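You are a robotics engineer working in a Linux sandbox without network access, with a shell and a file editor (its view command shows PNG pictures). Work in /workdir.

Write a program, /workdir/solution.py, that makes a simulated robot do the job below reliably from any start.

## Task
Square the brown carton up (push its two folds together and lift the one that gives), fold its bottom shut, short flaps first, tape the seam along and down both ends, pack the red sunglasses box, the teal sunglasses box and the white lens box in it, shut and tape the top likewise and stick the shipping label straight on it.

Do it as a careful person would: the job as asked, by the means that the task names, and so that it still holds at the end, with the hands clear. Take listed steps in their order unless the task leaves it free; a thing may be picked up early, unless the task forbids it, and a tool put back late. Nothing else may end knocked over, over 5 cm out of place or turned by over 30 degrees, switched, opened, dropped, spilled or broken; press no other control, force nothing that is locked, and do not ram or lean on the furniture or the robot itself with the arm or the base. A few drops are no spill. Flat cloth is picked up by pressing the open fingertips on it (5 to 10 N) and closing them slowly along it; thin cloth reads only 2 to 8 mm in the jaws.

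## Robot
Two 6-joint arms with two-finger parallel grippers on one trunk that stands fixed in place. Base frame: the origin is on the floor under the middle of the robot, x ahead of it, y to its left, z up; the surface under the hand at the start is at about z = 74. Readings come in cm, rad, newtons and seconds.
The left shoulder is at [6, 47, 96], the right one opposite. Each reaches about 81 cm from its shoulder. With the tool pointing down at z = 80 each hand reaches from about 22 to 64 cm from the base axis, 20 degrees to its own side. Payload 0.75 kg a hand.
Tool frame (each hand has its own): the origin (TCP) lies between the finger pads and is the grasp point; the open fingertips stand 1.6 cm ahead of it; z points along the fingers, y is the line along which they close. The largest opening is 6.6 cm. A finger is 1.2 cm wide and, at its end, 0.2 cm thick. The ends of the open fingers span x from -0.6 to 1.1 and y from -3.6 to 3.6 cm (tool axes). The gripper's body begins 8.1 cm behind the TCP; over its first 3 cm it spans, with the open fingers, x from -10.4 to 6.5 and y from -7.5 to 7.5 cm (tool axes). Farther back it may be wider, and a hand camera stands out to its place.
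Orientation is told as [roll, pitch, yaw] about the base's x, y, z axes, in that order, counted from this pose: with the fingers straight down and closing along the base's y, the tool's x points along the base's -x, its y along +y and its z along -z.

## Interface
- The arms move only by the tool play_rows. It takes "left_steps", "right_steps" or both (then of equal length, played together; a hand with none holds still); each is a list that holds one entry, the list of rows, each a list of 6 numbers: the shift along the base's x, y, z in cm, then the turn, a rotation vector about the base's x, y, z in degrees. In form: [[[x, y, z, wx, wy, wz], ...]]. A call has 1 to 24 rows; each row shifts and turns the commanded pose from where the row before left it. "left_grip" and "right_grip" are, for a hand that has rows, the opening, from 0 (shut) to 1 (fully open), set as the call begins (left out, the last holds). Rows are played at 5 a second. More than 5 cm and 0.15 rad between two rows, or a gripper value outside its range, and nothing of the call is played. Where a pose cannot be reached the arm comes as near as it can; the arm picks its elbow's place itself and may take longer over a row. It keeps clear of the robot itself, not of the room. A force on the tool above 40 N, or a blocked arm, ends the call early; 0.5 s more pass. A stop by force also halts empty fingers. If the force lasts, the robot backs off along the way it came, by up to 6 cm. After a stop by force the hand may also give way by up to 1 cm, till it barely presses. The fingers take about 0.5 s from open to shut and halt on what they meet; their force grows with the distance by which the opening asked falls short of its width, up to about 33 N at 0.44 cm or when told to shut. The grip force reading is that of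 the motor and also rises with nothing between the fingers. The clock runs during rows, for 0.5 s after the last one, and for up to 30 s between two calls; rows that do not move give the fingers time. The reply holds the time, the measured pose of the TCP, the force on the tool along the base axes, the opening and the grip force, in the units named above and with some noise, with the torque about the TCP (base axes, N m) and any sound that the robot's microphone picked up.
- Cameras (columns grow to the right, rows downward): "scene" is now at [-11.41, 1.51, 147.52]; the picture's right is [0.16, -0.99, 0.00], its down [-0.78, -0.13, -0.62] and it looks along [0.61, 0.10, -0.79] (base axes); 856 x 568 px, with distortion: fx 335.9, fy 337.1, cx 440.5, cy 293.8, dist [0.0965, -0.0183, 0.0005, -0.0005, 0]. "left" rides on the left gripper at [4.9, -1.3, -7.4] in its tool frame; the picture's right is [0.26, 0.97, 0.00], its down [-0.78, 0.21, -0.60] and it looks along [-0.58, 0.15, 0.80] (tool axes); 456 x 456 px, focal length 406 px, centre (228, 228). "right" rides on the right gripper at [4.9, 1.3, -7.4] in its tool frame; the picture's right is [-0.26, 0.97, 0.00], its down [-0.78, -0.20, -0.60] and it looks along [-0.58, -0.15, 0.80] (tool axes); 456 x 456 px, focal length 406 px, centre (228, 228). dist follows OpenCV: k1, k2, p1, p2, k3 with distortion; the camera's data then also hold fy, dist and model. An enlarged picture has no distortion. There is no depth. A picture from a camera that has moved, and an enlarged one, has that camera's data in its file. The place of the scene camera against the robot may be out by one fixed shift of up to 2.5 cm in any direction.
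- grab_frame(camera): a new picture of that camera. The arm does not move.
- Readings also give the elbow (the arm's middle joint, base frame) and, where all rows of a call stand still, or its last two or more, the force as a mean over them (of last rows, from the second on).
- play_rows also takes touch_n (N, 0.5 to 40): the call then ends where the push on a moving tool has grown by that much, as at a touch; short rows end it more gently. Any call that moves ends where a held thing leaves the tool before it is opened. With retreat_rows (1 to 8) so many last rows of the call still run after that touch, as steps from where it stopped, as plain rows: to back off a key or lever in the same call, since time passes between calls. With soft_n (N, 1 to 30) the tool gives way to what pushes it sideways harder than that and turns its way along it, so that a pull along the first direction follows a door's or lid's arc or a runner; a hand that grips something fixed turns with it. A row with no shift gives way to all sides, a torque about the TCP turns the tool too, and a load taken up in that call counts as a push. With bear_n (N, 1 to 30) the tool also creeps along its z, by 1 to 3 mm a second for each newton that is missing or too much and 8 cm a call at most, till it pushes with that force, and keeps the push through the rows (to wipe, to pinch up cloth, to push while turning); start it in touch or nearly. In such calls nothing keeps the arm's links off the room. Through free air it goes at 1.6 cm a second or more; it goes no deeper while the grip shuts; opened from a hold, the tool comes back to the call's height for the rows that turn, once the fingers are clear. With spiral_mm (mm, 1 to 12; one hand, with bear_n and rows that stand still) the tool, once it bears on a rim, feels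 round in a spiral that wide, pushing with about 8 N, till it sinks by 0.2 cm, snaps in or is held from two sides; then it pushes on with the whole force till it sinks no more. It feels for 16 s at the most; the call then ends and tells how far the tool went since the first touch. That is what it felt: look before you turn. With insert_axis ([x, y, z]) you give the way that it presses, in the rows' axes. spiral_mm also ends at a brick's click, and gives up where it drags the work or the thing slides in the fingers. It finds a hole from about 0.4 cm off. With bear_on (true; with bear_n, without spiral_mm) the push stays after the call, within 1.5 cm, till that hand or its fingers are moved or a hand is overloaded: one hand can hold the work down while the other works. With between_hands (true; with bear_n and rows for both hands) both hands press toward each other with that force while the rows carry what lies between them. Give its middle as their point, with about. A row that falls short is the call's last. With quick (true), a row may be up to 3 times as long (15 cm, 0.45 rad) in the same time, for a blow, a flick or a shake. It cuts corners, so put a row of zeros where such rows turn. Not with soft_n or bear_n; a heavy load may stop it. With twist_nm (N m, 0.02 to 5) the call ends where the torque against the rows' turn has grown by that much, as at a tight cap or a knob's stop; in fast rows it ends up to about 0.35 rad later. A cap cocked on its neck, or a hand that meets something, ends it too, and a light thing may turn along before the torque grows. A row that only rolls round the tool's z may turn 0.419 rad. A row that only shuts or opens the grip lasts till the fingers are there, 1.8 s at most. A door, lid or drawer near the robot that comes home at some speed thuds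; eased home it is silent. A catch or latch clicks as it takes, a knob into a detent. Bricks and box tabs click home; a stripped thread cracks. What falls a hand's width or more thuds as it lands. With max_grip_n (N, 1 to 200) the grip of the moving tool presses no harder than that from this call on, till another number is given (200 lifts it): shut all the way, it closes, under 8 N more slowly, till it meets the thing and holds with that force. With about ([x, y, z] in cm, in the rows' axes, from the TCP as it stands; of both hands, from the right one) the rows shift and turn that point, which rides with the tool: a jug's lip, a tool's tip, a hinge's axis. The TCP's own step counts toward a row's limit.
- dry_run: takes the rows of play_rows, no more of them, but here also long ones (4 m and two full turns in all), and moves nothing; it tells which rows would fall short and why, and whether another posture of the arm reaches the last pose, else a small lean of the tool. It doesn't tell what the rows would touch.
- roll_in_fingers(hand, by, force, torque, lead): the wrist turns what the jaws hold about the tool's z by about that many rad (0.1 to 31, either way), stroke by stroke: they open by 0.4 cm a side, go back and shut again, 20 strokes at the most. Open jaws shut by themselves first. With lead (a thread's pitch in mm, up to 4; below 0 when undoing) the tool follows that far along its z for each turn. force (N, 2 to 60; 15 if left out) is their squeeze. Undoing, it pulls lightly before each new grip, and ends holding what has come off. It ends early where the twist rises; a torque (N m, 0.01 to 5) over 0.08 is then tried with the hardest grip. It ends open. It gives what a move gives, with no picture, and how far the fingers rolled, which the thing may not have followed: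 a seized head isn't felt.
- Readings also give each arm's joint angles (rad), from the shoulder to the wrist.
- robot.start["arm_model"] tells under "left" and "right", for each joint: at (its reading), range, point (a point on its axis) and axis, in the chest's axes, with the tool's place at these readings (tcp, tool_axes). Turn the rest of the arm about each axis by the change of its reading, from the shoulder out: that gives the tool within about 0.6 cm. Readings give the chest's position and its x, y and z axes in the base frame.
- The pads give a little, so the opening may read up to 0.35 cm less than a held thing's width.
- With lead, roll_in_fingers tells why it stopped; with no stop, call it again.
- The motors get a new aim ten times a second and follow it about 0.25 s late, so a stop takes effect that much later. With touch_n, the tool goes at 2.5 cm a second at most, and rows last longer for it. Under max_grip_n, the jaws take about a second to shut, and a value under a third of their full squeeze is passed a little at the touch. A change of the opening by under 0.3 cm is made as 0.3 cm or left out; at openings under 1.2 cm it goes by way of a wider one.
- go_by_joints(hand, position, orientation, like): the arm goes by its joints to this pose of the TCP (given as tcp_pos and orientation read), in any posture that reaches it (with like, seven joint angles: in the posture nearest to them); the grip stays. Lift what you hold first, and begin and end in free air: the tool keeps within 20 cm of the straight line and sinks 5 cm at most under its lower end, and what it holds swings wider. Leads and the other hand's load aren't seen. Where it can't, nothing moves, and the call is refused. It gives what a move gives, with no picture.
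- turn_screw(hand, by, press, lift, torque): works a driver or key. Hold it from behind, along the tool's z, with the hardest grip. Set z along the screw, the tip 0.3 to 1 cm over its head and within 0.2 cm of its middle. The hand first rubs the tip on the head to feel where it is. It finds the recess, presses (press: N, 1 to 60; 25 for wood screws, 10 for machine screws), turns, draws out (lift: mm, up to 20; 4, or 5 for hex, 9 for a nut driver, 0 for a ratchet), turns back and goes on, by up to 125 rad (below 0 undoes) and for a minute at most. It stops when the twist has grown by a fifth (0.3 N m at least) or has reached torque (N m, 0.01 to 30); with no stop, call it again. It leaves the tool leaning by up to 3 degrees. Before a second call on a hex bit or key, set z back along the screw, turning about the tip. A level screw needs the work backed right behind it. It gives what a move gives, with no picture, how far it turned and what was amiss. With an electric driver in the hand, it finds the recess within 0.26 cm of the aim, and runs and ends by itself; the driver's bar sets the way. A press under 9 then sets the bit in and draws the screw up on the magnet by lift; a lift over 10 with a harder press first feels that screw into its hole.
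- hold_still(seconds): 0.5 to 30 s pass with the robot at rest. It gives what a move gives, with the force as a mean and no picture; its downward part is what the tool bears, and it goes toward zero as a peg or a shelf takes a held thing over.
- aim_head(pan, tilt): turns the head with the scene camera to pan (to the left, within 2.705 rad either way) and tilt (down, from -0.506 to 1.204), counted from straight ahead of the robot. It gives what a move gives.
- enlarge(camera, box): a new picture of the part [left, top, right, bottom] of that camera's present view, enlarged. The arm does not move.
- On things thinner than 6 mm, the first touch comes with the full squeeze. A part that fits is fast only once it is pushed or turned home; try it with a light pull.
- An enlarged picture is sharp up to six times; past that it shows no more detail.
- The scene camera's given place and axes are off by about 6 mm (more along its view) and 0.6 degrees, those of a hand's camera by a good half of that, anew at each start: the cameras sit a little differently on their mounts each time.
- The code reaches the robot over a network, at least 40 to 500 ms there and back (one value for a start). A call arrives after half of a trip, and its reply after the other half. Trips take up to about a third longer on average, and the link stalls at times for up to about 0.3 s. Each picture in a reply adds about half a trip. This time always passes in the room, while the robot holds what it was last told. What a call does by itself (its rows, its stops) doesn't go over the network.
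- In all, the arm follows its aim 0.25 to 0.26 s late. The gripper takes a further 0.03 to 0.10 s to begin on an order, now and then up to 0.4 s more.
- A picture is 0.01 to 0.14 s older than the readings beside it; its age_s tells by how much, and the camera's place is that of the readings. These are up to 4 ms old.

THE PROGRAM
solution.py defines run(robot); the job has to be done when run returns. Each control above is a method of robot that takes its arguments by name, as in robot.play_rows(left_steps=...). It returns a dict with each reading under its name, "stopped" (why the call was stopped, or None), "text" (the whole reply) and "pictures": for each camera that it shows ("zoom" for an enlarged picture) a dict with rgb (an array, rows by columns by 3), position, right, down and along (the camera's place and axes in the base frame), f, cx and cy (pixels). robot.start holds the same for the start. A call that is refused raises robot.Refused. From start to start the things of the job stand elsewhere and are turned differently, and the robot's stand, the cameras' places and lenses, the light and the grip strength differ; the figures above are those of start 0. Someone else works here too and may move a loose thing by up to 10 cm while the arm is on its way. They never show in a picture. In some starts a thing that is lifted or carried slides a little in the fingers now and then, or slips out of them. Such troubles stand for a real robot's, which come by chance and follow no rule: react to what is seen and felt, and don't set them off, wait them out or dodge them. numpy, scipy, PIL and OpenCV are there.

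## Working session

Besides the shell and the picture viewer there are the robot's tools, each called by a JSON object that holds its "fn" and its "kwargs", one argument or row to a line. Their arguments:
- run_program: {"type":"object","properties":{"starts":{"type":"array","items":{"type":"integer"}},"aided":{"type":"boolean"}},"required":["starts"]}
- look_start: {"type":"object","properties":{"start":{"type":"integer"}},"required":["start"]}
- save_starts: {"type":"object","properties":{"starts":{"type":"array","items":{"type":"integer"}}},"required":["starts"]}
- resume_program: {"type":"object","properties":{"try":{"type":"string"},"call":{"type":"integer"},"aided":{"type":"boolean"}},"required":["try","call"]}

Start 0 reads:
clock: 0.0
left_tcp_pos: [34.16, 24.08, 99.2]
left_orientation: [0.007, 0.009, 0.0]
left_wrist_force: [0.3, -0.2, 0.1]
left_moment: [0.0, 0.01, 0.01]
left_finger_gap: 6.61
left_gripper_force: 0.0
left_joint angles: [0.682, 0.044, 0.0, 1.747, 0.0, 1.363, 0.681]
left_elbow: [11.6, 42.41, 125.71]
right_tcp_pos: [28.73, -3.72, 101.38]
right_orientation: [-0.01, 0.007, 0.003]
right_wrist_force: [0.7, 0.0, -0.3]
right_moment: [0.0, 0.0, 0.0]
right_finger_gap: 6.61
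right_gripper_force: 0.0
right_joint angles: [1.087, 0.482, 0.0, 1.037, 0.002, 1.635, 1.082]
right_elbow: [14.92, -29.99, 119.8]
chest position: [-0.01, -0.01, 96.0]
chest axes: [[1.0, 0.0004, 0.0], [-0.0004, 1.0, 0.0], [0.0, 0.0, 1.0]]
head pan, tilt: [0.162, 0.906]
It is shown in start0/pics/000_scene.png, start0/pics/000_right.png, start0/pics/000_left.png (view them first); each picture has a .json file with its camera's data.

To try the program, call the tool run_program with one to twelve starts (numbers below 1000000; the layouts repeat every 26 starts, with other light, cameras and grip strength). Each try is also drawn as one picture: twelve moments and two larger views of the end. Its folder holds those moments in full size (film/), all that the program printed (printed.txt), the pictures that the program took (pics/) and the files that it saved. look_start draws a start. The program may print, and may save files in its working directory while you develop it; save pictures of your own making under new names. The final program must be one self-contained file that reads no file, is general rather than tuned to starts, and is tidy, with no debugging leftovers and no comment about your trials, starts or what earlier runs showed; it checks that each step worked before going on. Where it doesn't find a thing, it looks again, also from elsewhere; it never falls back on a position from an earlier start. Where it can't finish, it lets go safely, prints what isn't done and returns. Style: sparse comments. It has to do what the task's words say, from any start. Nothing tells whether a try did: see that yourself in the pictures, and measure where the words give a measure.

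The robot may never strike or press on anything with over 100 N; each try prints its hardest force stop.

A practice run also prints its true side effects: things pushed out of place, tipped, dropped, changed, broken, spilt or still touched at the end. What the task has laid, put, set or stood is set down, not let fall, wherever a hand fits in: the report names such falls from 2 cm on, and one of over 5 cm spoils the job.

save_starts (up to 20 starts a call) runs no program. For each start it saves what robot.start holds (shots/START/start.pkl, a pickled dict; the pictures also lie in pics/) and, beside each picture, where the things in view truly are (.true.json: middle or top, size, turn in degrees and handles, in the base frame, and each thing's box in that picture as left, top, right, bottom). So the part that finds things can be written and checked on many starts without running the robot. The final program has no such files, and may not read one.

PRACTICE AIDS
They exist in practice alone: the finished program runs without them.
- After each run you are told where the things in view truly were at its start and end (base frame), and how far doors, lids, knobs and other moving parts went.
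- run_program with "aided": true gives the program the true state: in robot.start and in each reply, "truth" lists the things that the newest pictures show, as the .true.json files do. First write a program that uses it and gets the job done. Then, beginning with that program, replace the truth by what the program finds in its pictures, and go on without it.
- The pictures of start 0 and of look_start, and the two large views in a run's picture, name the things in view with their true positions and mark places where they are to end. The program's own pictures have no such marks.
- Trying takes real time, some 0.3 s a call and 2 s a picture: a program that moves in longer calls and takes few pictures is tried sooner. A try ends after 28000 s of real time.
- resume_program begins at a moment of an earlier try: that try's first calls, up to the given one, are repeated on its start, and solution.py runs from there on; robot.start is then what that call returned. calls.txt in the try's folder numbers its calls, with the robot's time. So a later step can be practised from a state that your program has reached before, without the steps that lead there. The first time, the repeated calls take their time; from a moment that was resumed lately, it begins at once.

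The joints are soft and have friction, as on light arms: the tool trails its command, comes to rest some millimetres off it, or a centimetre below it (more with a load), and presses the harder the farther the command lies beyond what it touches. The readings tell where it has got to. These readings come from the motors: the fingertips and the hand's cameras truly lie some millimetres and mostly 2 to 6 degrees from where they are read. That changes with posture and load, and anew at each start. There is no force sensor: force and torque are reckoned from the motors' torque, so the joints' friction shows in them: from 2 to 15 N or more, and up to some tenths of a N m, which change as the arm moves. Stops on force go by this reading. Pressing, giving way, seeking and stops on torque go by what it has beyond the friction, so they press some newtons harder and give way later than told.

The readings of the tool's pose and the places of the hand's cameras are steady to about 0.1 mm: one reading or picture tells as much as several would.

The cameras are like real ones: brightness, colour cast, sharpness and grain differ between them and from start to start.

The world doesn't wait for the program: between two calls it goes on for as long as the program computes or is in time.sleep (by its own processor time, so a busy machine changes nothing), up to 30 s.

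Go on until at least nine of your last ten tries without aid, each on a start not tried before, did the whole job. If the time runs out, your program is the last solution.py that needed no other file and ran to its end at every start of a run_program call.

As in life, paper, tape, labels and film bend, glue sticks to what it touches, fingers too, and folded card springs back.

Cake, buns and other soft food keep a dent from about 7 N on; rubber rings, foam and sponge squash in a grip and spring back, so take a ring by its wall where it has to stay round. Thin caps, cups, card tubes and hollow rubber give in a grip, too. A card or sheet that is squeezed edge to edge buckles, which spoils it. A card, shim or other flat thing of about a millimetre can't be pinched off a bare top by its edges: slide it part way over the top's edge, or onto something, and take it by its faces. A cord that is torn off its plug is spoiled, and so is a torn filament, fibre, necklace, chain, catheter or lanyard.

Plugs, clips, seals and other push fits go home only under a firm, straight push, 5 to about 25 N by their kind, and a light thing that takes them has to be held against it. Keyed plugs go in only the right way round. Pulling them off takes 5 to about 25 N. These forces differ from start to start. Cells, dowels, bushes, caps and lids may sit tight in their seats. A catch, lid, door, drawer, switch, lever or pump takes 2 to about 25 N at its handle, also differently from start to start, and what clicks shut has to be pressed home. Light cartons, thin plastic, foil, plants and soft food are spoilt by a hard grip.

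```bash
cd /workdir; ls -laR . | head -50; cat start0/pics/*.json; nproc; free -g; python3 -V
```

```text
.:
total 16
drwxr-xr-x  4 agent agent 4096 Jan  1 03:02 .
drwxr-xr-x 22 root  root  4096 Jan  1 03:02 ..
drwxr-xr-x  2 agent agent 4096 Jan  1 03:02 pics
drwxr-xr-x  3 agent agent 4096 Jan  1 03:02 start0

./pics:
total 8
drwxr-xr-x 2 agent agent 4096 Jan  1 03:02 .
drwxr-xr-x 4 agent agent 4096 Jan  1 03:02 ..

./start0:
total 12
drwxr-xr-x 3 agent agent 4096 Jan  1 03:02 .
drwxr-xr-x 4 agent agent 4096 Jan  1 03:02 ..
drwxr-xr-x 2 agent agent 4096 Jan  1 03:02 pics

./start0/pics:
total 1292
drwxr-xr-x 2 agent agent   4096 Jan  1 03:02 .
drwxr-xr-x 3 agent agent   4096 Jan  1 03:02 ..
-rw-r--r-- 1 agent agent    195 Jan  1  1970 000_left.json
-rw-r--r-- 1 agent agent 263895 Jan  1  1970 000_left.png
-rw-r--r-- 1 agent agent    197 Jan  1  1970 000_right.json
-rw-r--r-- 1 agent agent 293341 Jan  1  1970 000_right.png
-rw-r--r-- 1 agent agent    274 Jan  1  1970 000_scene.json
-rw-r--r-- 1 agent agent 737859 Jan  1  1970 000_scene.png
{"position": [29.35, 22.75, 106.62], "right": [-0.2556, 0.9668, 0.0088], "down": [0.7807, 0.201, 0.5917], "along": [0.5702, 0.1581, -0.8062], "f": 406.3, "cx": 228.0, "cy": 228.0, "age_s": 0.035}{"position": [23.84, -2.34, 108.82], "right": [0.252, 0.9677, -0.0125], "down": [0.7808, -0.1957, 0.5933], "along": [0.5717, -0.1592, -0.8049], "f": 406.3, "cx": 228.0, "cy": 228.0, "age_s": 0.041}{"position": [-11.41, 1.51, 147.52], "right": [0.1616, -0.9869, 0.0], "down": [-0.7769, -0.1272, -0.6166], "along": [0.6085, 0.0996, -0.7873], "f": 335.9, "cx": 440.5, "cy": 293.8, "fy": 337.1, "dist": [0.0965, -0.0183, 0.0005, -0.0005, 0], "model": "radial", "age_s": 0.05}2
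               total        used        free      shared  buff/cache   available
Mem:               3           0           3           0           0           3
Swap:              0           0           0
Python 3.13.15
```

View /workdir/start0/pics/000_scene.png

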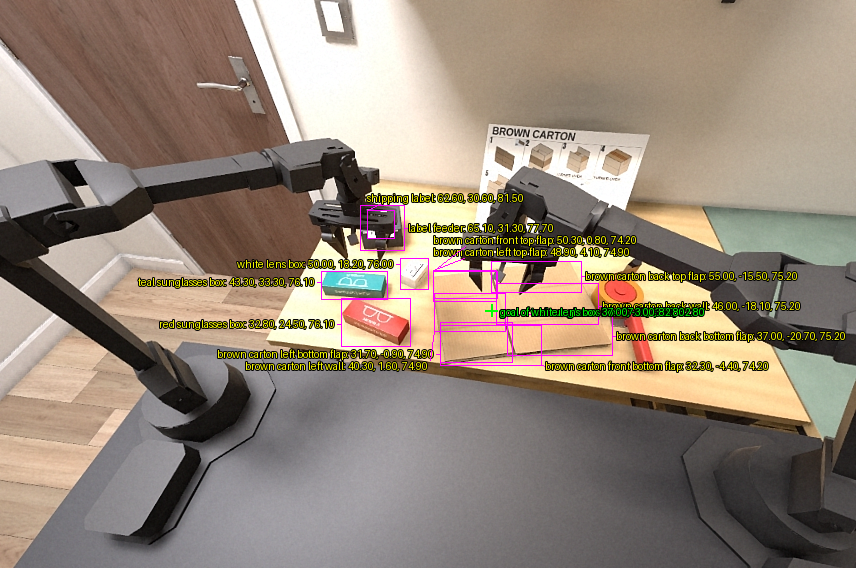

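View /workdir/start0/pics/000_right.png

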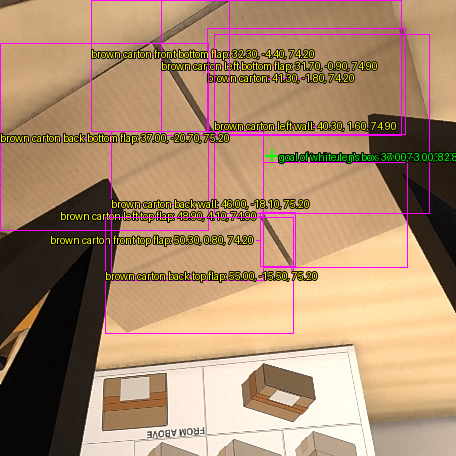

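View /workdir/start0/pics/000_left.png

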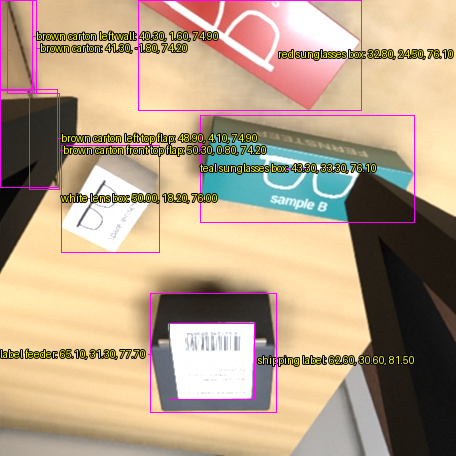

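{"fn": "save_starts", "kwargs": {
  "starts": [0,1,2,3,4,5,6,7,8,9,10,11,12]
}}

```text
shots/0: start.pkl, pics/000_scene.true.json, pics/000_right.true.json, pics/000_left.true.json
shots/1: start.pkl, pics/000_scene.true.json, pics/000_right.true.json, pics/000_left.true.json
shots/2: start.pkl, pics/000_scene.true.json, pics/000_right.true.json, pics/000_left.true.json
shots/3: start.pkl, pics/000_scene.true.json, pics/000_right.true.json, pics/000_left.true.json
shots/4: start.pkl, pics/000_scene.true.json, pics/000_right.true.json, pics/000_left.true.json
shots/5: start.pkl, pics/000_scene.true.json, pics/000_right.true.json, pics/000_left.true.json
shots/6: start.pkl, pics/000_scene.true.json, pics/000_right.true.json, pics/000_left.true.json
shots/7: start.pkl, pics/000_scene.true.json, pics/000_right.true.json, pics/000_left.true.json
shots/8: start.pkl, pics/000_scene.true.json, pics/000_right.true.json, pics/000_left.true.json
shots/9: start.pkl, pics/000_scene.true.json, pics/000_right.true.json, pics/000_left.true.json
shots/10: start.pkl, pics/000_scene.true.json, pics/000_right.true.json, pics/000_left.true.json
shots/11: start.pkl, pics/000_scene.true.json, pics/000_right.true.json, pics/000_left.true.json
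shots/12: start.pkl, pics/000_scene.true.json, pics/000_right.true.json, pics/000_left.true.json
```

{"fn": "look_start", "kwargs": {
  "start": 1
}}

```text
clock: 0.0
left_tcp_pos: [33.2, 12.45, 102.46]
left_orientation: [0.01, 0.007, 0.002]
left_wrist_force: [0.7, 0.1, 0.6]
left_moment: [0.03, 0.0, 0.01]
left_finger_gap: 6.59
left_gripper_force: 0.1
left_joint angles: [0.904, 0.29, 0.0, 1.302, 0.0, 1.564, 0.904]
left_elbow: [14.79, 35.81, 123.1]
right_tcp_pos: [31.6, -16.02, 107.63]
right_orientation: [-0.011, 0.007, 0.002]
right_wrist_force: [0.7, 0.4, 0.9]
right_moment: [-0.03, 0.01, -0.01]
right_finger_gap: 6.59
right_gripper_force: 0.0
right_joint angles: [0.881, 0.157, 0.0, 1.318, 0.0, 1.679, 0.88]
right_elbow: [12.71, -38.77, 124.69]
chest position: [-0.0, -0.02, 96.01]
chest axes: [[1.0, 0.0004, 0.0], [-0.0004, 1.0, 0.0], [0.0, 0.0, 1.0]]
head pan, tilt: [-0.161, 0.984]
pictures: runs/002_start1/pics/000_scene.png, runs/002_start1/pics/000_right.png, runs/002_start1/pics/000_left.png
```

```bash
cd /workdir; cat shots/0/pics/000_scene.true.json; echo; python3 -c "
import pickle
s=pickle.load(open('shots/0/start.pkl','rb'))
for k,v in s.items():
    if k=='pictures':
        for c,p in v.items(): print(c,{a:(b.shape if hasattr(b,'shape') and a=='rgb' else b) for a,b in p.items()})
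    else: print(k,':',v)
"; ls shots/0/pics; pip list 2>/dev/null
```

```text
{"time_s": 0.0, "things": [{"name": "brown carton", "centre": [41.3, -1.8, 74.2], "size": [24.0, 10.1, 0.4], "yaw": -74.0, "tilt": 0, "foot_top_z": [74.0, 74.3]}, {"name": "red sunglasses box", "centre": [32.8, 24.5, 76.1], "size": [16.0, 5.4, 4.2], "yaw": -107.0, "tilt": 0, "foot_top_z": [74.0, 78.2], "box": [341, 298, 410, 346]}, {"name": "brown carton inside", "top": [37.0, -3.0, 82.8], "size": [22.8, 15.8], "yaw": -74.0}, {"name": "teal sunglasses box", "centre": [43.3, 33.3, 76.1], "size": [16.0, 5.4, 4.2], "yaw": 93.0, "tilt": 0, "foot_top_z": [74.0, 78.2], "box": [321, 271, 387, 299]}, {"name": "white lens box", "centre": [50.0, 18.2, 76.0], "size": [7.0, 5.0, 4.0], "yaw": 160.0, "tilt": 0, "foot_top_z": [74.0, 78.0], "box": [400, 258, 428, 289]}, {"name": "shipping label", "centre": [62.6, 30.6, 81.5], "size": [7.6, 11.4, 0.0], "yaw": -75.0, "tilt": 0, "foot_top_z": [81.4, 81.6], "box": [367, 210, 394, 238]}, {"name": "brown carton left bottom flap", "centre": [31.7, -0.9, 74.9], "handles": [[29.1, -4.5, 75.0]], "moves": "turns", "axis": [0.28, -0.96, 0.03], "pivot": [35.8, 0.3, 74.9], "now": 0.0, "shut_open": [90.0, 0.0], "box": [440, 322, 512, 362]}, {"name": "brown carton front bottom flap", "centre": [32.3, -4.4, 74.2], "handles": [[27.8, -1.6, 74.2]], "moves": "turns", "axis": [-0.28, 0.96, 0.0], "pivot": [36.4, -3.2, 74.2], "now": 0.0, "shut_open": [90.0, 0.0], "box": [440, 325, 541, 365]}, {"name": "brown carton left wall", "centre": [40.3, 1.6, 74.9], "moves": "turns", "axis": [-0.96, -0.28, 0.0], "pivot": [42.7, -6.6, 75.0], "now": 2.0, "shut_open": [90.0, 0.0], "box": [434, 293, 505, 331]}, {"name": "brown carton back bottom flap", "centre": [37.0, -20.7, 75.2], "handles": [[34.7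, -25.4, 75.2]], "moves": "turns", "axis": [0.28, -0.96, 0.0], "pivot": [41.1, -19.5, 75.2], "now": 0.0, "shut_open": [90.0, 0.0], "box": [507, 314, 612, 355]}, {"name": "brown carton left top flap", "centre": [48.9, 4.1, 74.9], "handles": [[52.3, 5.1, 74.9]], "moves": "turns", "axis": [-0.28, 0.96, -0.03], "pivot": [44.8, 2.9, 74.9], "now": 0.0, "shut_open": [90.0, 0.0], "box": [433, 270, 496, 301]}, {"name": "brown carton back wall", "centre": [46.0, -18.1, 75.2], "moves": "turns", "axis": [-0.96, -0.28, 0.0], "pivot": [49.3, -29.6, 75.0], "now": 178.0, "shut_open": [90.0, 0.0], "box": [496, 283, 598, 324]}, {"name": "brown carton front top flap", "centre": [50.3, 0.8, 74.2], "handles": [[53.6, 1.8, 74.2]], "moves": "turns", "axis": [0.28, -0.96, 0.0], "pivot": [46.1, -0.4, 74.2], "now": 0.0, "shut_open": [90.0, 0.0], "box": [433, 271, 497, 298]}, {"name": "label feeder", "centre": [65.1, 31.3, 77.7], "size": [12.0, 11.8, 7.5], "yaw": -75.0, "tilt": 0, "foot_top_z": [74.0, 81.5], "box": [360, 205, 404, 250]}, {"name": "brown carton back top flap", "centre": [55.0, -15.5, 75.2], "handles": [[58.3, -14.5, 75.2]], "moves": "turns", "axis": [-0.28, 0.96, 0.0], "pivot": [50.8, -16.7, 75.2], "now": 0.0, "shut_open": [90.0, 0.0], "box": [491, 261, 581, 292]}]}
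stopped : None
text : clock: 0.0
left_tcp_pos: [34.16, 24.08, 99.2]
left_orientation: [0.007, 0.009, 0.0]
left_wrist_force: [0.3, -0.2, 0.1]
left_moment: [0.0, 0.01, 0.01]
left_finger_gap: 6.61
left_gripper_force: 0.0
left_joint angles: [0.682, 0.044, 0.0, 1.747, 0.0, 1.363, 0.681]
left_elbow: [11.6, 42.41, 125.71]
right_tcp_pos: [28.73, -3.72, 101.38]
right_orientation: [-0.01, 0.007, 0.003]
right_wrist_force: [0.7, 0.0, -0.3]
right_moment: [0.0, 0.0, 0.0]
right_finger_gap: 6.61
right_gripper_force: 0.0
right_joint angles: [1.087, 0.482, 0.0, 1.037, 0.002, 1.635, 1.082]
right_elbow: [14.92, -29.99, 119.8]
chest position: [-0.01, -0.01, 96.0]
chest axes: [[1.0, 0.0004, 0.0], [-0.0004, 1.0, 0.0], [0.0, 0.0, 1.0]]
head pan, tilt: [0.162, 0.906]
clock : 0.0
left_tcp_pos : [34.16, 24.08, 99.2]
left_orientation : [0.007, 0.009, 0.0]
left_wrist_force : [0.3, -0.2, 0.1]
left_moment : [0.0, 0.01, 0.01]
left_finger_gap : 6.61
left_gripper_force : 0.0
left_joint angles : [0.682, 0.044, 0.0, 1.747, 0.0, 1.363, 0.681]
left_elbow : [11.6, 42.41, 125.71]
right_tcp_pos : [28.73, -3.72, 101.38]
right_orientation : [-0.01, 0.007, 0.003]
right_wrist_force : [0.7, 0.0, -0.3]
right_moment : [0.0, 0.0, 0.0]
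right_finger_gap : 6.61
right_gripper_force : 0.0
right_joint angles : [1.087, 0.482, 0.0, 1.037, 0.002, 1.635, 1.082]
right_elbow : [14.92, -29.99, 119.8]
chest position : [-0.01, -0.01, 96.0]
chest axes : [[1.0, 0.0004, 0.0], [-0.0004, 1.0, 0.0], [0.0, 0.0, 1.0]]
head pan, tilt : [0.162, 0.906]
scene {'position': array([-11.41,   1.51, 147.52]), 'right': array([ 0.1616, -0.9869,  0.    ]), 'down': array([-0.7769, -0.1272, -0.6166]), 'along': array([ 0.6085,  0.0996, -0.7873]), 'f': 335.9, 'cx': 440.5, 'cy': 293.8, 'fy': 337.1, 'dist': array([ 0.0965, -0.0183,  0.0005, -0.0005,  0.    ]), 'model': 'radial', 'age_s': 0.05, 'rgb': (568, 856, 3)}
right {'position': array([ 23.84,  -2.34, 108.82]), 'right': array([ 0.252 ,  0.9677, -0.0125]), 'down': array([ 0.7808, -0.1957,  0.5933]), 'along': array([ 0.5717, -0.1592, -0.8049]), 'f': 406.3, 'cx': 228.0, 'cy': 228.0, 'age_s': 0.041, 'rgb': (456, 456, 3)}
left {'position': array([ 29.35,  22.75, 106.62]), 'right': array([-0.2556,  0.9668,  0.0088]), 'down': array([0.7807, 0.201 , 0.5917]), 'along': array([ 0.5702,  0.1581, -0.8062]), 'f': 406.3, 'cx': 228.0, 'cy': 228.0, 'age_s': 0.035, 'rgb': (456, 456, 3)}
arm_model : {'left': {'at': [0.68295, 0.04398, 0.0, 1.74638, 0.00052, 1.36258, 0.6812], 'range': [[-3.05433, 3.05433], [-1.81514, 1.22173], [0.0, 0.0], [0.03491, 3.10669], [-3.05433, 3.05433], [-1.8326, 2.19911], [-3.05433, 3.05433]], 'point': [[6.0, 47.0, -4.8], [6.0, 47.0, 0.0], [6.0, 47.0, 0.0], [11.64, 42.41, 29.71], [26.78, 30.09, 25.35], [34.35, 23.93, 23.17], [34.25, 24.0, 12.7]], 'axis': [[0.0, 0.0, -1.0], [0.6311, 0.7757, 0.0], [0.0, 0.0, 0.0], [0.6311, 0.7757, 0.0], [-0.757, 0.616, 0.2179], [0.6311, 0.7757, -0.0005], [0.0093, -0.0069, 0.9999]], 'slides': [False, False, False, False, False, False, False], 'tcp':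 [34.17, 24.07, 3.2], 'tool_axes': [[-1.0, 0.0009, 0.0085], [0.001, 1.0, 0.0069], [-0.0085, 0.0069, -0.9999]]}, 'right': {'at': [1.08682, 0.48189, 0.0, 1.0376, 0.00192, 1.6359, 1.08228], 'range': [[-3.05433, 3.05433], [-1.81514, 1.22173], [0.0, 0.0], [0.03491, 3.10669], [-3.05433, 3.05433], [-1.8326, 2.19911], [-3.05433, 3.05433]], 'point': [[6.0, -47.0, -4.81], [6.0, -47.0, 0.0], [6.0, -47.0, 0.0], [14.93, -30.02, 23.82], [24.22, -12.34, 24.85], [28.87, -3.5, 25.36], [28.79, -3.62, 14.89]], 'axis': [[0.0, 0.0, 1.0], [-0.8851, 0.4654, 0.0], [0.0, 0.0, 0.0], [-0.8851, 0.4654, 0.0], [0.4648, 0.8839, 0.0513], [-0.8852, 0.4653, 0.0018], [-0.008, -0.0113, -0.9999]], 'slides': [False, False, False, False, False, False, False], 'tcp': [28.72, -3.73, 5.39], 'tool_axes': [[-1.0, -0.0038, 0.0073], [-0.0038, 0.9999, -0.0113], [-0.0072, -0.0113, -0.9999]]}}
000_left.json
000_left.png
000_left.true.json
000_right.json
000_right.png
000_right.true.json
000_scene.json
000_scene.png
000_scene.true.json
```

View /workdir/runs/002_start1/pics/000_scene.png

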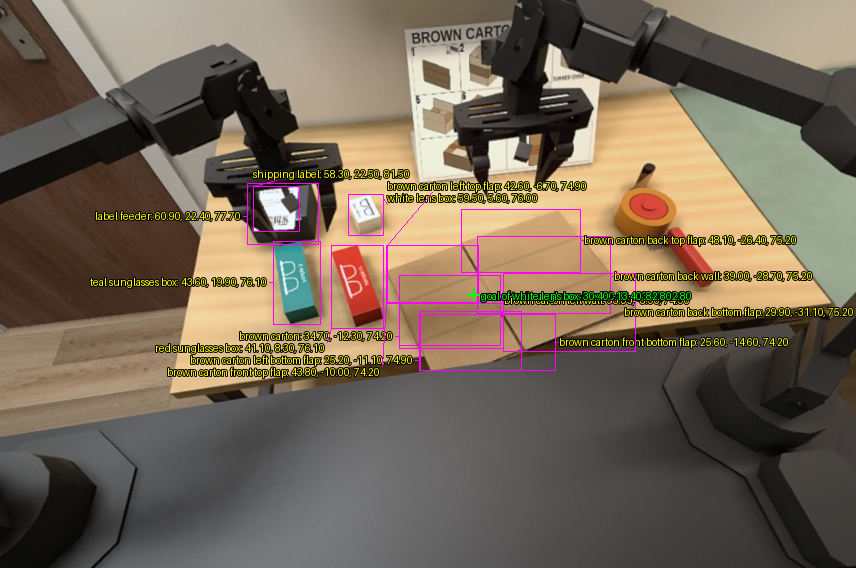

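```bash
cd /workdir; mkdir -p tmp; cat > tmp/mont.py <<'E'
import sys,cv2,numpy as np
def mont(files,out,cols=3,w=640,crop=None):
    ims=[]
    for f in files:
        im=cv2.imread(f) if isinstance(f,str) else f
        if crop: im=im[crop[1]:crop[3],crop[0]:crop[2]]
        h=int(im.shape[0]*w/im.shape[1]); im=cv2.resize(im,(w,h),interpolation=cv2.INTER_AREA if w<im.shape[1] else cv2.INTER_CUBIC)
        if isinstance(f,str): cv2.putText(im,f[-28:],(4,14),0,0.45,(0,255,255),1)
        ims.append(im)
    H=max(i.shape[0] for i in ims)
    ims=[np.pad(i,((0,H-i.shape[0]),(0,0),(0,0))) for i in ims]
    while len(ims)%cols: ims.append(np.zeros_like(ims[0]))
    cv2.imwrite(out,np.vstack([np.hstack(ims[i:i+cols]) for i in range(0,len(ims),cols)]))
if __name__=='__main__':
    mont(sys.argv[4:],sys.argv[1],int(sys.argv[2]),int(sys.argv[3]))
E
python3 -c "
import sys; sys.path.insert(0,'tmp')
from mont import mont
mont([f'shots/{i}/pics/000_scene.png' for i in range(2,11)],'tmp/m.png',3,620,(100,60,856,460))
"
python3 - <<'E'
import json,glob
for i in range(13):
    T={}
    for c in ['scene','left','right']:
        for t in json.load(open(f'/workdir/shots/{i}/pics/000_{c}.true.json'))['things']: T[t['name']]=t
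    print('---',i)
    for n,t in T.items():
        if 'flap' in n or 'wall' in n: continue
        print('  ',n,t.get('centre',t.get('top')),t.get('size'),t.get('yaw'))
E
```

```text
--- 0
   brown carton [41.3, -1.8, 74.2] [24.0, 10.1, 0.4] -74.0
   red sunglasses box [32.8, 24.5, 76.1] [16.0, 5.4, 4.2] -107.0
   brown carton inside [37.0, -3.0, 82.8] [22.8, 15.8] -74.0
   teal sunglasses box [43.3, 33.3, 76.1] [16.0, 5.4, 4.2] 93.0
   white lens box [50.0, 18.2, 76.0] [7.0, 5.0, 4.0] 160.0
   shipping label [62.6, 30.6, 81.5] [7.6, 11.4, 0.0] -75.0
   label feeder [65.1, 31.3, 77.7] [12.0, 11.8, 7.5] -75.0
--- 1
   brown carton [34.7, -12.3, 74.2] [24.0, 10.1, 0.4] -76.0
   red sunglasses box [41.1, 8.3, 76.1] [16.0, 5.4, 4.2] 13.0
   brown carton inside [30.4, -13.4, 82.8] [22.8, 15.8] -76.0
   teal sunglasses box [43.6, 19.9, 76.1] [16.0, 5.4, 4.2] 9.0
   white lens box [59.5, 5.6, 76.0] [7.0, 5.0, 4.0] -164.0
   shipping label [58.3, 22.5, 81.5] [7.6, 11.4, 0.0] -93.0
   label feeder [60.9, 22.4, 77.7] [12.0, 11.8, 7.5] -93.0
--- 2
   red sunglasses box [45.2, 10.1, 76.1] [16.0, 5.4, 4.2] 15.0
   brown carton inside [47.2, -18.4, 82.8] [22.8, 15.8] -101.0
   teal sunglasses box [38.7, 22.8, 76.1] [16.0, 5.4, 4.2] 147.0
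   white lens box [49.7, -1.1, 76.0] [7.0, 5.0, 4.0] 169.0
   shipping label [64.7, 10.0, 81.5] [7.6, 11.4, 0.0] -74.0
   red tape gun [47.7, -55.5, 76.9] [30.7, 12.5, 5.8] 5.0
   carton leaflet [79.6, -33.8, 87.3] [42.0, 19.3, 26.5] -94.0
--- 3
   brown carton [36.1, -19.7, 74.2] [24.0, 10.1, 0.4] -96.0
   red sunglasses box [41.6, 1.4, 76.1] [16.0, 5.4, 4.2] -11.0
   brown carton inside [31.7, -19.2, 82.8] [22.8, 15.8] -96.0
   teal sunglasses box [32.8, 22.2, 76.1] [16.0, 5.4, 4.2] 84.0
   white lens box [60.5, -5.2, 76.0] [7.0, 5.0, 4.0] 81.0
   shipping label [50.1, 18.3, 81.5] [7.6, 11.4, 0.0] -101.0
   label feeder [52.7, 17.8, 77.7] [12.0, 11.8, 7.5] -101.0
   carton leaflet [76.3, -23.7, 87.3] [42.0, 19.3, 26.5] -88.0
--- 4
   red sunglasses box [37.1, 0.4, 76.1] [16.0, 5.4, 4.2] -27.0
   brown carton inside [36.0, -23.1, 82.8] [22.8, 15.8] -90.0
   teal sunglasses box [41.9, 16.7, 76.1] [16.0, 5.4, 4.2] -28.0
   white lens box [53.2, -1.4, 76.0] [7.0, 5.0, 4.0] 95.0
   shipping label [57.3, 12.8, 81.5] [7.6, 11.4, 0.0] -73.0
   carton leaflet [75.2, -19.5, 87.3] [42.0, 19.3, 26.5] -91.0
   label feeder [59.8, 13.5, 77.7] [12.0, 11.8, 7.5] -73.0
   red tape gun [48.3, -63.4, 76.9] [30.7, 12.5, 5.8] 20.0
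--- 5
   brown carton [49.9, -6.0, 74.2] [24.0, 10.1, 0.4] -90.0
   red sunglasses box [38.6, 12.4, 76.1] [16.0, 5.4, 4.2] -156.0
   brown carton inside [45.4, -6.0, 82.8] [22.8, 15.8] -90.0
   teal sunglasses box [40.8, 28.2, 76.1] [16.0, 5.4, 4.2] 39.0
   white lens box [66.0, 11.1, 76.0] [7.0, 5.0, 4.0] -141.0
   shipping label [65.9, 24.0, 81.5] [7.6, 11.4, 0.0] -90.0
   label feeder [68.5, 24.0, 77.7] [12.0, 11.8, 7.5] -90.0
--- 6
   red sunglasses box [35.3, 15.3, 76.1] [16.0, 5.4, 4.2] -17.0
   brown carton inside [29.2, -7.0, 82.8] [22.8, 15.8] -94.0
   teal sunglasses box [34.1, 31.2, 76.1] [16.0, 5.4, 4.2] 171.0
   white lens box [56.8, 9.3, 76.0] [7.0, 5.0, 4.0] 125.0
   shipping label [56.7, 26.7, 81.5] [7.6, 11.4, 0.0] -102.0
   label feeder [59.2, 26.2, 77.7] [12.0, 11.8, 7.5] -102.0
   carton leaflet [75.2, -10.9, 87.3] [42.0, 19.3, 26.5] -84.0
--- 7
   red sunglasses box [37.7, 12.0, 76.1] [16.0, 5.4, 4.2] -19.0
   brown carton inside [41.2, -7.4, 82.8] [22.8, 15.8] -114.0
   teal sunglasses box [42.5, 31.5, 76.1] [16.0, 5.4, 4.2] -176.0
   white lens box [57.3, 9.9, 76.0] [7.0, 5.0, 4.0] -144.0
   shipping label [60.6, 25.6, 81.5] [7.6, 11.4, 0.0] -78.0
   label feeder [63.1, 26.2, 77.7] [12.0, 11.8, 7.5] -78.0
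--- 8
   brown carton [34.6, -18.1, 74.2] [24.0, 10.1, 0.4] -81.0
   red sunglasses box [54.0, 15.4, 76.1] [16.0, 5.4, 4.2] 93.0
   brown carton inside [30.2, -18.8, 82.8] [22.8, 15.8] -81.0
   teal sunglasses box [35.2, 6.8, 76.1] [16.0, 5.4, 4.2] -70.0
   white lens box [50.8, 1.2, 76.0] [7.0, 5.0, 4.0] -177.0
   shipping label [63.0, 13.2, 81.5] [7.6, 11.4, 0.0] -93.0
   carton leaflet [77.4, -37.8, 87.3] [42.0, 19.3, 26.5] -91.0
   red tape gun [46.5, -63.6, 76.9] [30.7, 12.5, 5.8] 18.0
--- 9
   brown carton [32.8, -13.4, 74.2] [24.0, 10.1, 0.4] -91.0
   red sunglasses box [34.0, 13.1, 76.1] [16.0, 5.4, 4.2] 162.0
   brown carton inside [28.3, -13.4, 82.8] [22.8, 15.8] -91.0
   teal sunglasses box [34.0, 27.5, 76.1] [16.0, 5.4, 4.2] -138.0
   white lens box [53.1, 3.5, 76.0] [7.0, 5.0, 4.0] 58.0
   shipping label [59.8, 19.1, 81.5] [7.6, 11.4, 0.0] -89.0
   label feeder [62.4, 19.2, 77.7] [12.0, 11.8, 7.5] -89.0
--- 10
   brown carton [41.5, -16.8, 74.2] [24.0, 10.1, 0.4] -64.0
   red sunglasses box [39.6, 10.4, 76.1] [16.0, 5.4, 4.2] 24.0
   brown carton inside [37.5, -18.7, 82.8] [22.8, 15.8] -64.0
   teal sunglasses box [40.3, 24.4, 76.1] [16.0, 5.4, 4.2] 176.0
   white lens box [60.5, 2.2, 76.0] [7.0, 5.0, 4.0] 22.0
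   shipping label [62.9, 14.1, 81.5] [7.6, 11.4, 0.0] -83.0
   label feeder [65.5, 14.4, 77.7] [12.0, 11.8, 7.5] -83.0
   red tape gun [49.2, -54.6, 76.9] [30.7, 12.5, 5.8] 16.0
--- 11
   brown carton [52.0, -16.3, 74.2] [24.0, 10.1, 0.4] -96.0
   red sunglasses box [36.3, 0.8, 76.1] [16.0, 5.4, 4.2] 5.0
   brown carton inside [47.6, -15.8, 82.8] [22.8, 15.8] -96.0
   teal sunglasses box [33.9, 21.5, 76.1] [16.0, 5.4, 4.2] 29.0
   white lens box [53.4, 3.0, 76.0] [7.0, 5.0, 4.0] -3.0
   shipping label [60.9, 14.0, 81.5] [7.6, 11.4, 0.0] -90.0
--- 12
   red sunglasses box [52.6, -5.2, 76.1] [16.0, 5.4, 4.2] 14.0
   brown carton inside [38.6, -27.5, 82.8] [22.8, 15.8] -78.0
   teal sunglasses box [33.4, 7.8, 76.1] [16.0, 5.4, 4.2] -60.0
   white lens box [45.9, 10.3, 76.0] [7.0, 5.0, 4.0] 35.0
   shipping label [62.6, 12.6, 81.5] [7.6, 11.4, 0.0] -87.0
```

View /workdir/tmp/m.png

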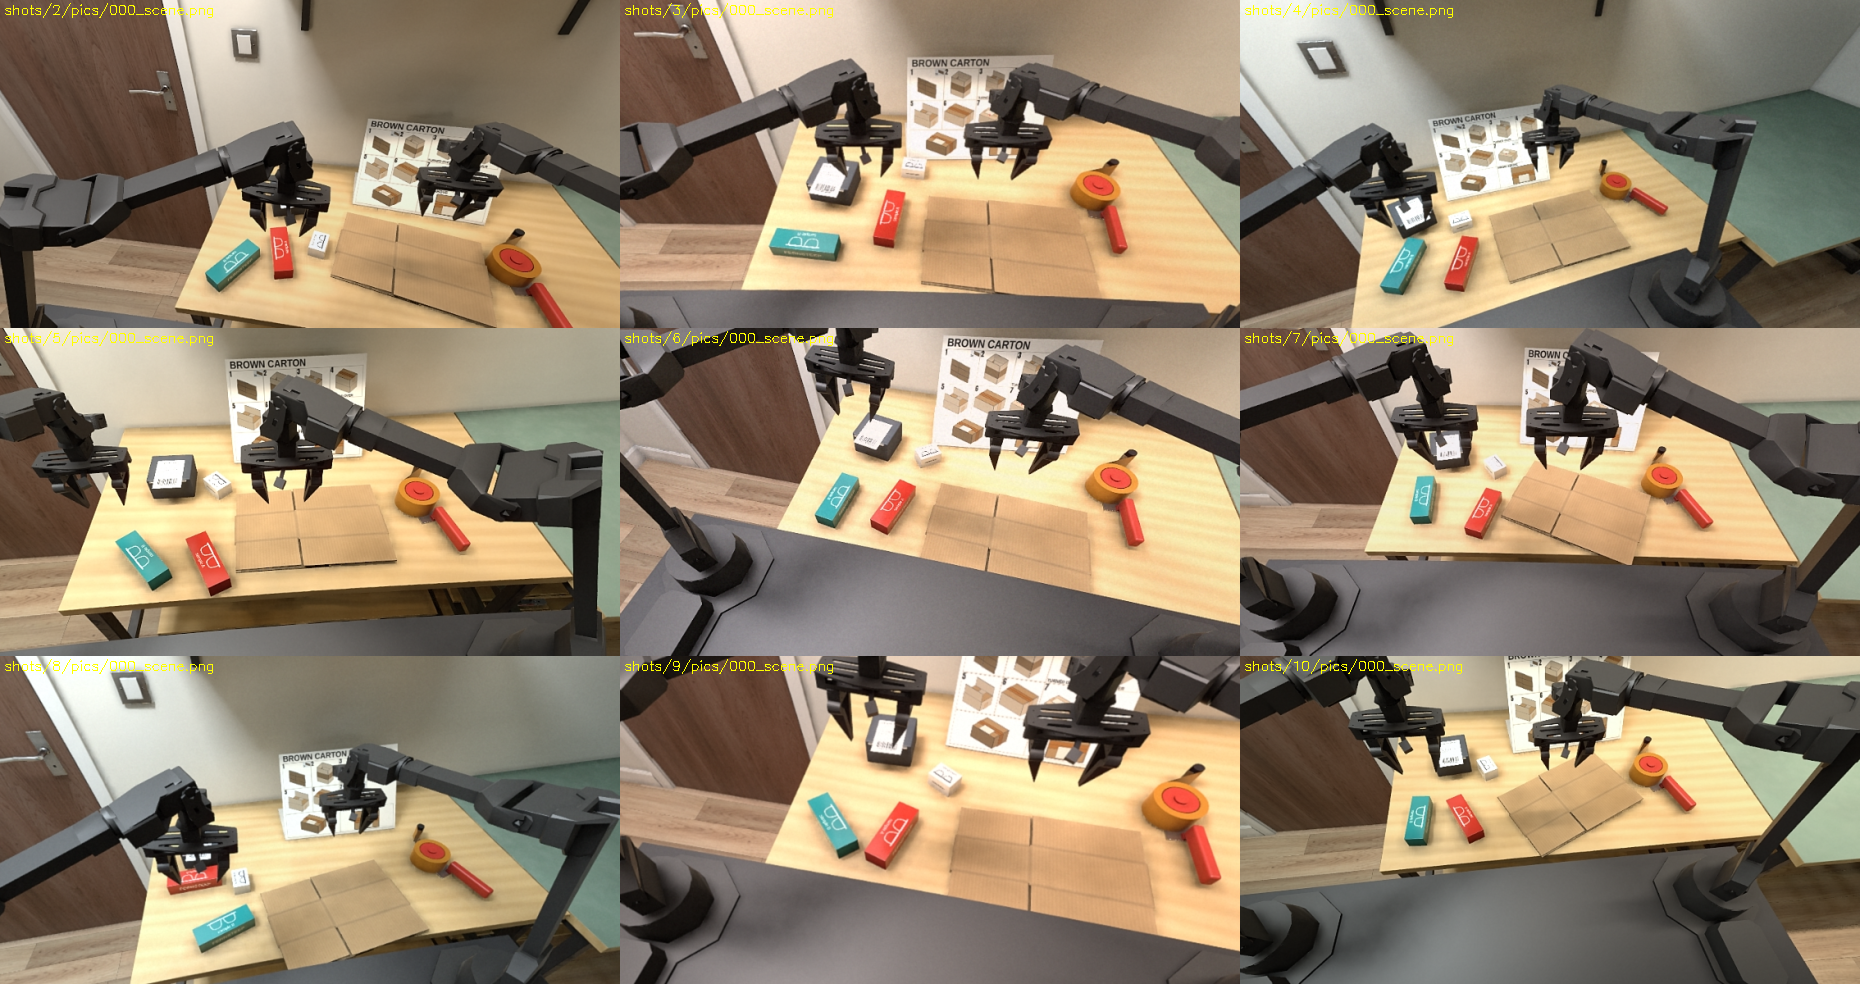

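```bash
cd /workdir; cat > solution.py <<'E'
import numpy as np, cv2, json
from scipy.spatial.transform import Rotation as Rot
def proj(p,P):
    d=np.array(P)-p['position']
    x,y,z=d@p['right'],d@p['down'],d@p['along']
    return p['cx']+p['f']*x/z,p['cy']+p['f']*y/z
def run(robot):
    s=robot.start
    L=np.array([20,52,115])-np.array(s['left_tcp_pos']); R=np.array([15,-70,118])-np.array(s['right_tcp_pos'])
    L=np.array([36,55,112])-np.array(s['left_tcp_pos']); R=np.array([36,-55,120])-np.array(s['right_tcp_pos'])
    n=16
    r=robot.play_rows(left_steps=[[list(L/n)+[0,0,0]]*n],right_steps=[[list(R/n)+[0,0,0]]*n])
    print(r['text']); print(r.keys())
    r=robot.aim_head(pan=-0.2,tilt=0.8)
    print(r['text']); print(r['pictures'].keys())
    r=robot.grab_frame(camera='scene')
    p=r['pictures']['scene']
    print(json.dumps(r['truth']))
    T={t['name']:t for t in r['truth']} if isinstance(r['truth'],list) else {t['name']:t for t in r['truth']['things']}
    for name,rad in [('carton leaflet',85),('red tape gun',70),('label feeder',40),('brown carton inside',110)]:
        if name not in T: continue
        u,v=proj(p,T[name].get('centre',T[name].get('top')))
        z=robot.enlarge(camera='scene',box=[int(u-rad),int(v-rad),int(u+rad),int(v+rad)])
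        print(z['text'], z['pictures']['zoom']['rgb'].shape)
        if name=='carton leaflet':
            for dx in(-40,40):
                for dy in(-30,30):
                    robot.enlarge(camera='scene',box=[int(u+dx-50),int(v+dy-36),int(u+dx+50),int(v+dy+36)])
E
```

```text
(no output)
```

{"fn": "run_program", "kwargs": {
  "starts": [3],
  "aided": true
}}

```text
start 3: the program ran to its end; ended at 5 s after 4 calls; force stops 0; side effects: none; picture: runs/003_start3/film.png
truly, at the start (base frame, cm): brown carton middle [36.1, -19.7, 74.2], turned -96.0 degrees; red sunglasses box middle [41.6, 1.4, 76.1], turned -11.0 degrees; brown carton inside top [31.7, -19.2, 82.8], turned -96.0 degrees; teal sunglasses box middle [32.8, 22.2, 76.1], turned 84.0 degrees; white lens box middle [60.5, -5.2, 76.0], turned 81.0 degrees; shipping label middle [50.1, 18.3, 81.5], turned -101.0 degrees; brown carton left wall middle [36.5, -16.2, 74.9], turned to 2.0 degrees (shut 90.0, open 0.0); brown carton left top flap middle [45.4, -17.2, 74.9], turned to 0.0 degrees (shut 90.0, open 0.0); brown carton left bottom flap middle [27.6, -15.2, 74.9], turned to 0.0 degrees (shut 90.0, open 0.0); brown carton front top flap middle [45.4, -20.7, 74.2], turned to 0.0 degrees (shut 90.0, open 0.0); brown carton front bottom flap middle [26.8, -18.6, 74.2], turned to 0.0 degrees (shut 90.0, open 0.0); brown carton back wall middle [34.2, -36.6, 75.2], turned to 178.0 degrees (shut 90.0, open 0.0); brown carton back top flap middle [43.6, -37.6, 75.2], turned to 0.0 degrees (shut 90.0, open 0.0); brown carton back bottom flap middle [24.9, -35.5, 75.2], turned to 0.0 degrees (shut 90.0, open 0.0); label feeder middle [52.7, 17.8, 77.7], turned -101.0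 degrees; carton leaflet middle [76.3, -23.7, 87.3], turned -88.0 degrees
truly, at the end (base frame, cm): brown carton middle [36.1, -19.7, 74.2], turned -96.0 degrees; red sunglasses box middle [41.6, 1.4, 76.1], turned -11.0 degrees; brown carton inside top [31.7, -19.2, 82.8], turned -96.0 degrees; teal sunglasses box middle [32.8, 22.2, 76.1], turned 84.0 degrees; white lens box middle [60.5, -5.2, 76.0], turned 81.0 degrees; shipping label middle [50.1, 18.3, 81.5], turned -101.0 degrees
truly, parts that move: brown carton left wall turns from 90 (shut) to 0 (open) degrees: 2 at the start, 2 to 2 on the way, 2 at the end; brown carton left top flap turns from 90 (shut) to 0 (open) degrees: 0 at the start, 0 to 0 on the way, 0 at the end; brown carton left bottom flap turns from 90 (shut) to 0 (open) degrees: 0 at the start, 0 to 0 on the way, 0 at the end; brown carton front top flap turns from 90 (shut) to 0 (open) degrees: 0 at the start, 0 to 0 on the way, 0 at the end; brown carton front bottom flap turns from 90 (shut) to 0 (open) degrees: 0 at the start, 0 to 0 on the way, 0 at the end; brown carton back wall turns from 90 (shut) to 0 (open) degrees: 178 at the start, 178 to 178 on the way, 178 at the end; brown carton back top flap turns from 90 (shut) to 0 (open) degrees: 0 at the start, 0 to 0 on the way, 0 at the end; brown carton back bottom flap turns from 90 (shut) to 0 (open) degrees: 0 at the start, 0 to 0 on the way, 0 at the end
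ripper_force: 0.0
right_joint angles: [-0.253, -0.038, 0.0, 1.115, 0.003, 2.07, -0.25]
right_elbow: [10.7, -48.18, 126.2]
left joints allow a turn about the tool's z of: [2.793, -3.316]
right joints allow a turn about the tool's z of: [3.316, -2.793]
chest position: [-0.01, 0.0, 95.98]
chest axes: [[1.0, 0.0, 0.0], [0.0, 1.0, 0.0], [0.0, 0.0, 1.0]]
head pan, tilt: [0.007, 0.862]
dict_keys(['stopped', 'text', 'clock', 'left_tcp_pos', 'left_orientation', 'left_wrist_force', 'left_moment', 'left_finger_gap', 'left_gripper_force', 'left_joint angles', 'left_elbow', 'right_tcp_pos', 'right_orientation', 'right_wrist_force', 'right_moment', 'right_finger_gap', 'right_gripper_force', 'right_joint angles', 'right_elbow', "left joints allow a turn about the tool's z of", "right joints allow a turn about the tool's z of", 'chest position', 'chest axes', 'head pan, tilt', 'truth', 'pictures'])
clock: 5.0
left_tcp_pos: [35.95, 54.79, 112.66]
left_orientation: [-0.007, -0.003, 0.0]
left_wrist_force: [-2.3, -1.0, -2.0]
left_moment: [0.04, -0.1, 0.05]
left_finger_gap: 6.6
left_gripper_force: 0.1
left_joint angles: [-0.26, -0.147, 0.0, 1.513, 0.007, 1.773, -0.258]
left_elbow: [7.48, 47.4, 126.5]
right_tcp_pos: [36.19, -54.81, 120.52]
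right_orientation: [0.005, 0.003, -0.003]
right_wrist_force: [-3.3, 0.1, -4.0]
right_moment: [-0.08, -0.03, -0.01]
right_finger_gap: 6.6
right_gripper_force: 0.1
right_joint angles: [-0.255, -0.035, 0.0, 1.11, 0.003, 2.072, -0.251]
right_elbow: [10.7, -48.18, 126.2]
chest position: [-0.01, 0.0, 95.98]
chest axes: [[1.0, 0.0, 0.0], [0.0, 1.0, 0.0], [0.0, 0.0, 1.0]]
head pan, tilt: [-0.201, 0.801]
dict_keys([])
[{"name": "brown carton", "centre": [36.1, -19.7, 74.2], "size": [24.0, 10.1, 0.4], "yaw": -96.0, "tilt": 0, "foot_top_z": [74.0, 74.3]}, {"name": "red sunglasses box", "centre": [41.6, 1.4, 76.1], "size": [16.0, 5.4, 4.2], "yaw": -11.0, "tilt": 0, "foot_top_z": [74.0, 78.2]}, {"name": "brown carton inside", "top": [31.7, -19.2, 82.8], "size": [22.8, 15.8], "yaw": -96.0}, {"name": "teal sunglasses box", "centre": [32.8, 22.2, 76.1], "size": [16.0, 5.4, 4.2], "yaw": 84.0, "tilt": 0, "foot_top_z": [74.0, 78.2]}, {"name": "white lens box", "centre": [60.5, -5.2, 76.0], "size": [7.0, 5.0, 4.0], "yaw": 81.0, "tilt": 0, "foot_top_z": [74.0, 78.0]}, {"name": "shipping label", "centre": [50.1, 18.3, 81.5], "size": [7.6, 11.4, 0.0], "yaw": -101.0, "tilt": 0, "foot_top_z": [81.4, 81.6]}]
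2.63 times; it has an f, cx and cy of its own (569, 856, 3)
```

```bash
cd /workdir; ls -R runs/003_start3 | head -40; cat runs/003_start3/calls.txt | cut -c1-200; head -c 1500 runs/003_start3/printed.txt
```

```text
runs/003_start3:
calls.txt
film
film.png
pics
printed.txt
solution.py

runs/003_start3/film:
00_0s.png
01_0s.png
02_0s.png
03_5s.png
04_5s.png
05_5s.png
06_5s.png
07_5s.png
08_5s.png
09_5s.png
10_5s.png
11_5s.png

runs/003_start3/pics:
000_left.json
000_left.png
000_right.json
000_right.png
000_scene.json
000_scene.png
003_scene.json
003_scene.png
004_zoom.json
004_zoom.png
1 3.8 s play_rows
2 5.0 s aim_head
3 5.1 s grab_frame
4 5.2 s enlarge
clock: 3.8
left_tcp_pos: [35.92, 54.69, 112.63]
left_orientation: [-0.005, -0.003, -0.002]
left_wrist_force: [-1.4, -1.4, -2.3]
left_moment: [0.02, -0.06, 0.0]
left_finger_gap: 6.6
left_gripper_force: 0.1
left_joint angles: [-0.257, -0.148, 0.0, 1.517, 0.007, 1.772, -0.257]
left_elbow: [7.4, 47.4, 126.51]
right_tcp_pos: [36.18, -54.73, 120.46]
right_orientation: [0.004, 0.003, -0.001]
right_wrist_force: [-3.0, 1.0, -2.6]
right_moment: [-0.04, -0.09, 0.0]
right_finger_gap: 6.6
right_gripper_force: 0.0
right_joint angles: [-0.253, -0.038, 0.0, 1.115, 0.003, 2.07, -0.25]
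right_elbow: [10.7, -48.18, 126.2]
left joints allow a turn about the tool's z of: [2.793, -3.316]
right joints allow a turn about the tool's z of: [3.316, -2.793]
chest position: [-0.01, 0.0, 95.98]
chest axes: [[1.0, 0.0, 0.0], [0.0, 1.0, 0.0], [0.0, 0.0, 1.0]]
head pan, tilt: [0.007, 0.862]
dict_keys(['stopped', 'text', 'clock', 'left_tcp_pos', 'left_orientation', 'left_wrist_force', 'left_moment', 'left_finger_gap', 'left_gripper_force', 'left_joint angles', 'left_elbow', 'right_tcp_pos', 'right_orientation', 'right_wrist_force', 'right_moment', 'right_finger_gap', 'right_gripper_force', 'right_joint angles', 'right_elbow', "left joints allow a turn about the tool's z of", "right joints allow a turn about the tool's z of", 'chest position', 'chest axes', 'head pan, tilt', 'truth', 'pictures'])
clock: 5.0
left_tcp_pos: [35.95, 54.79, 112.66]
left_orientation: [-0.007, -0.003, 0.0]
left_wrist_force: [-2.3, -1.
```

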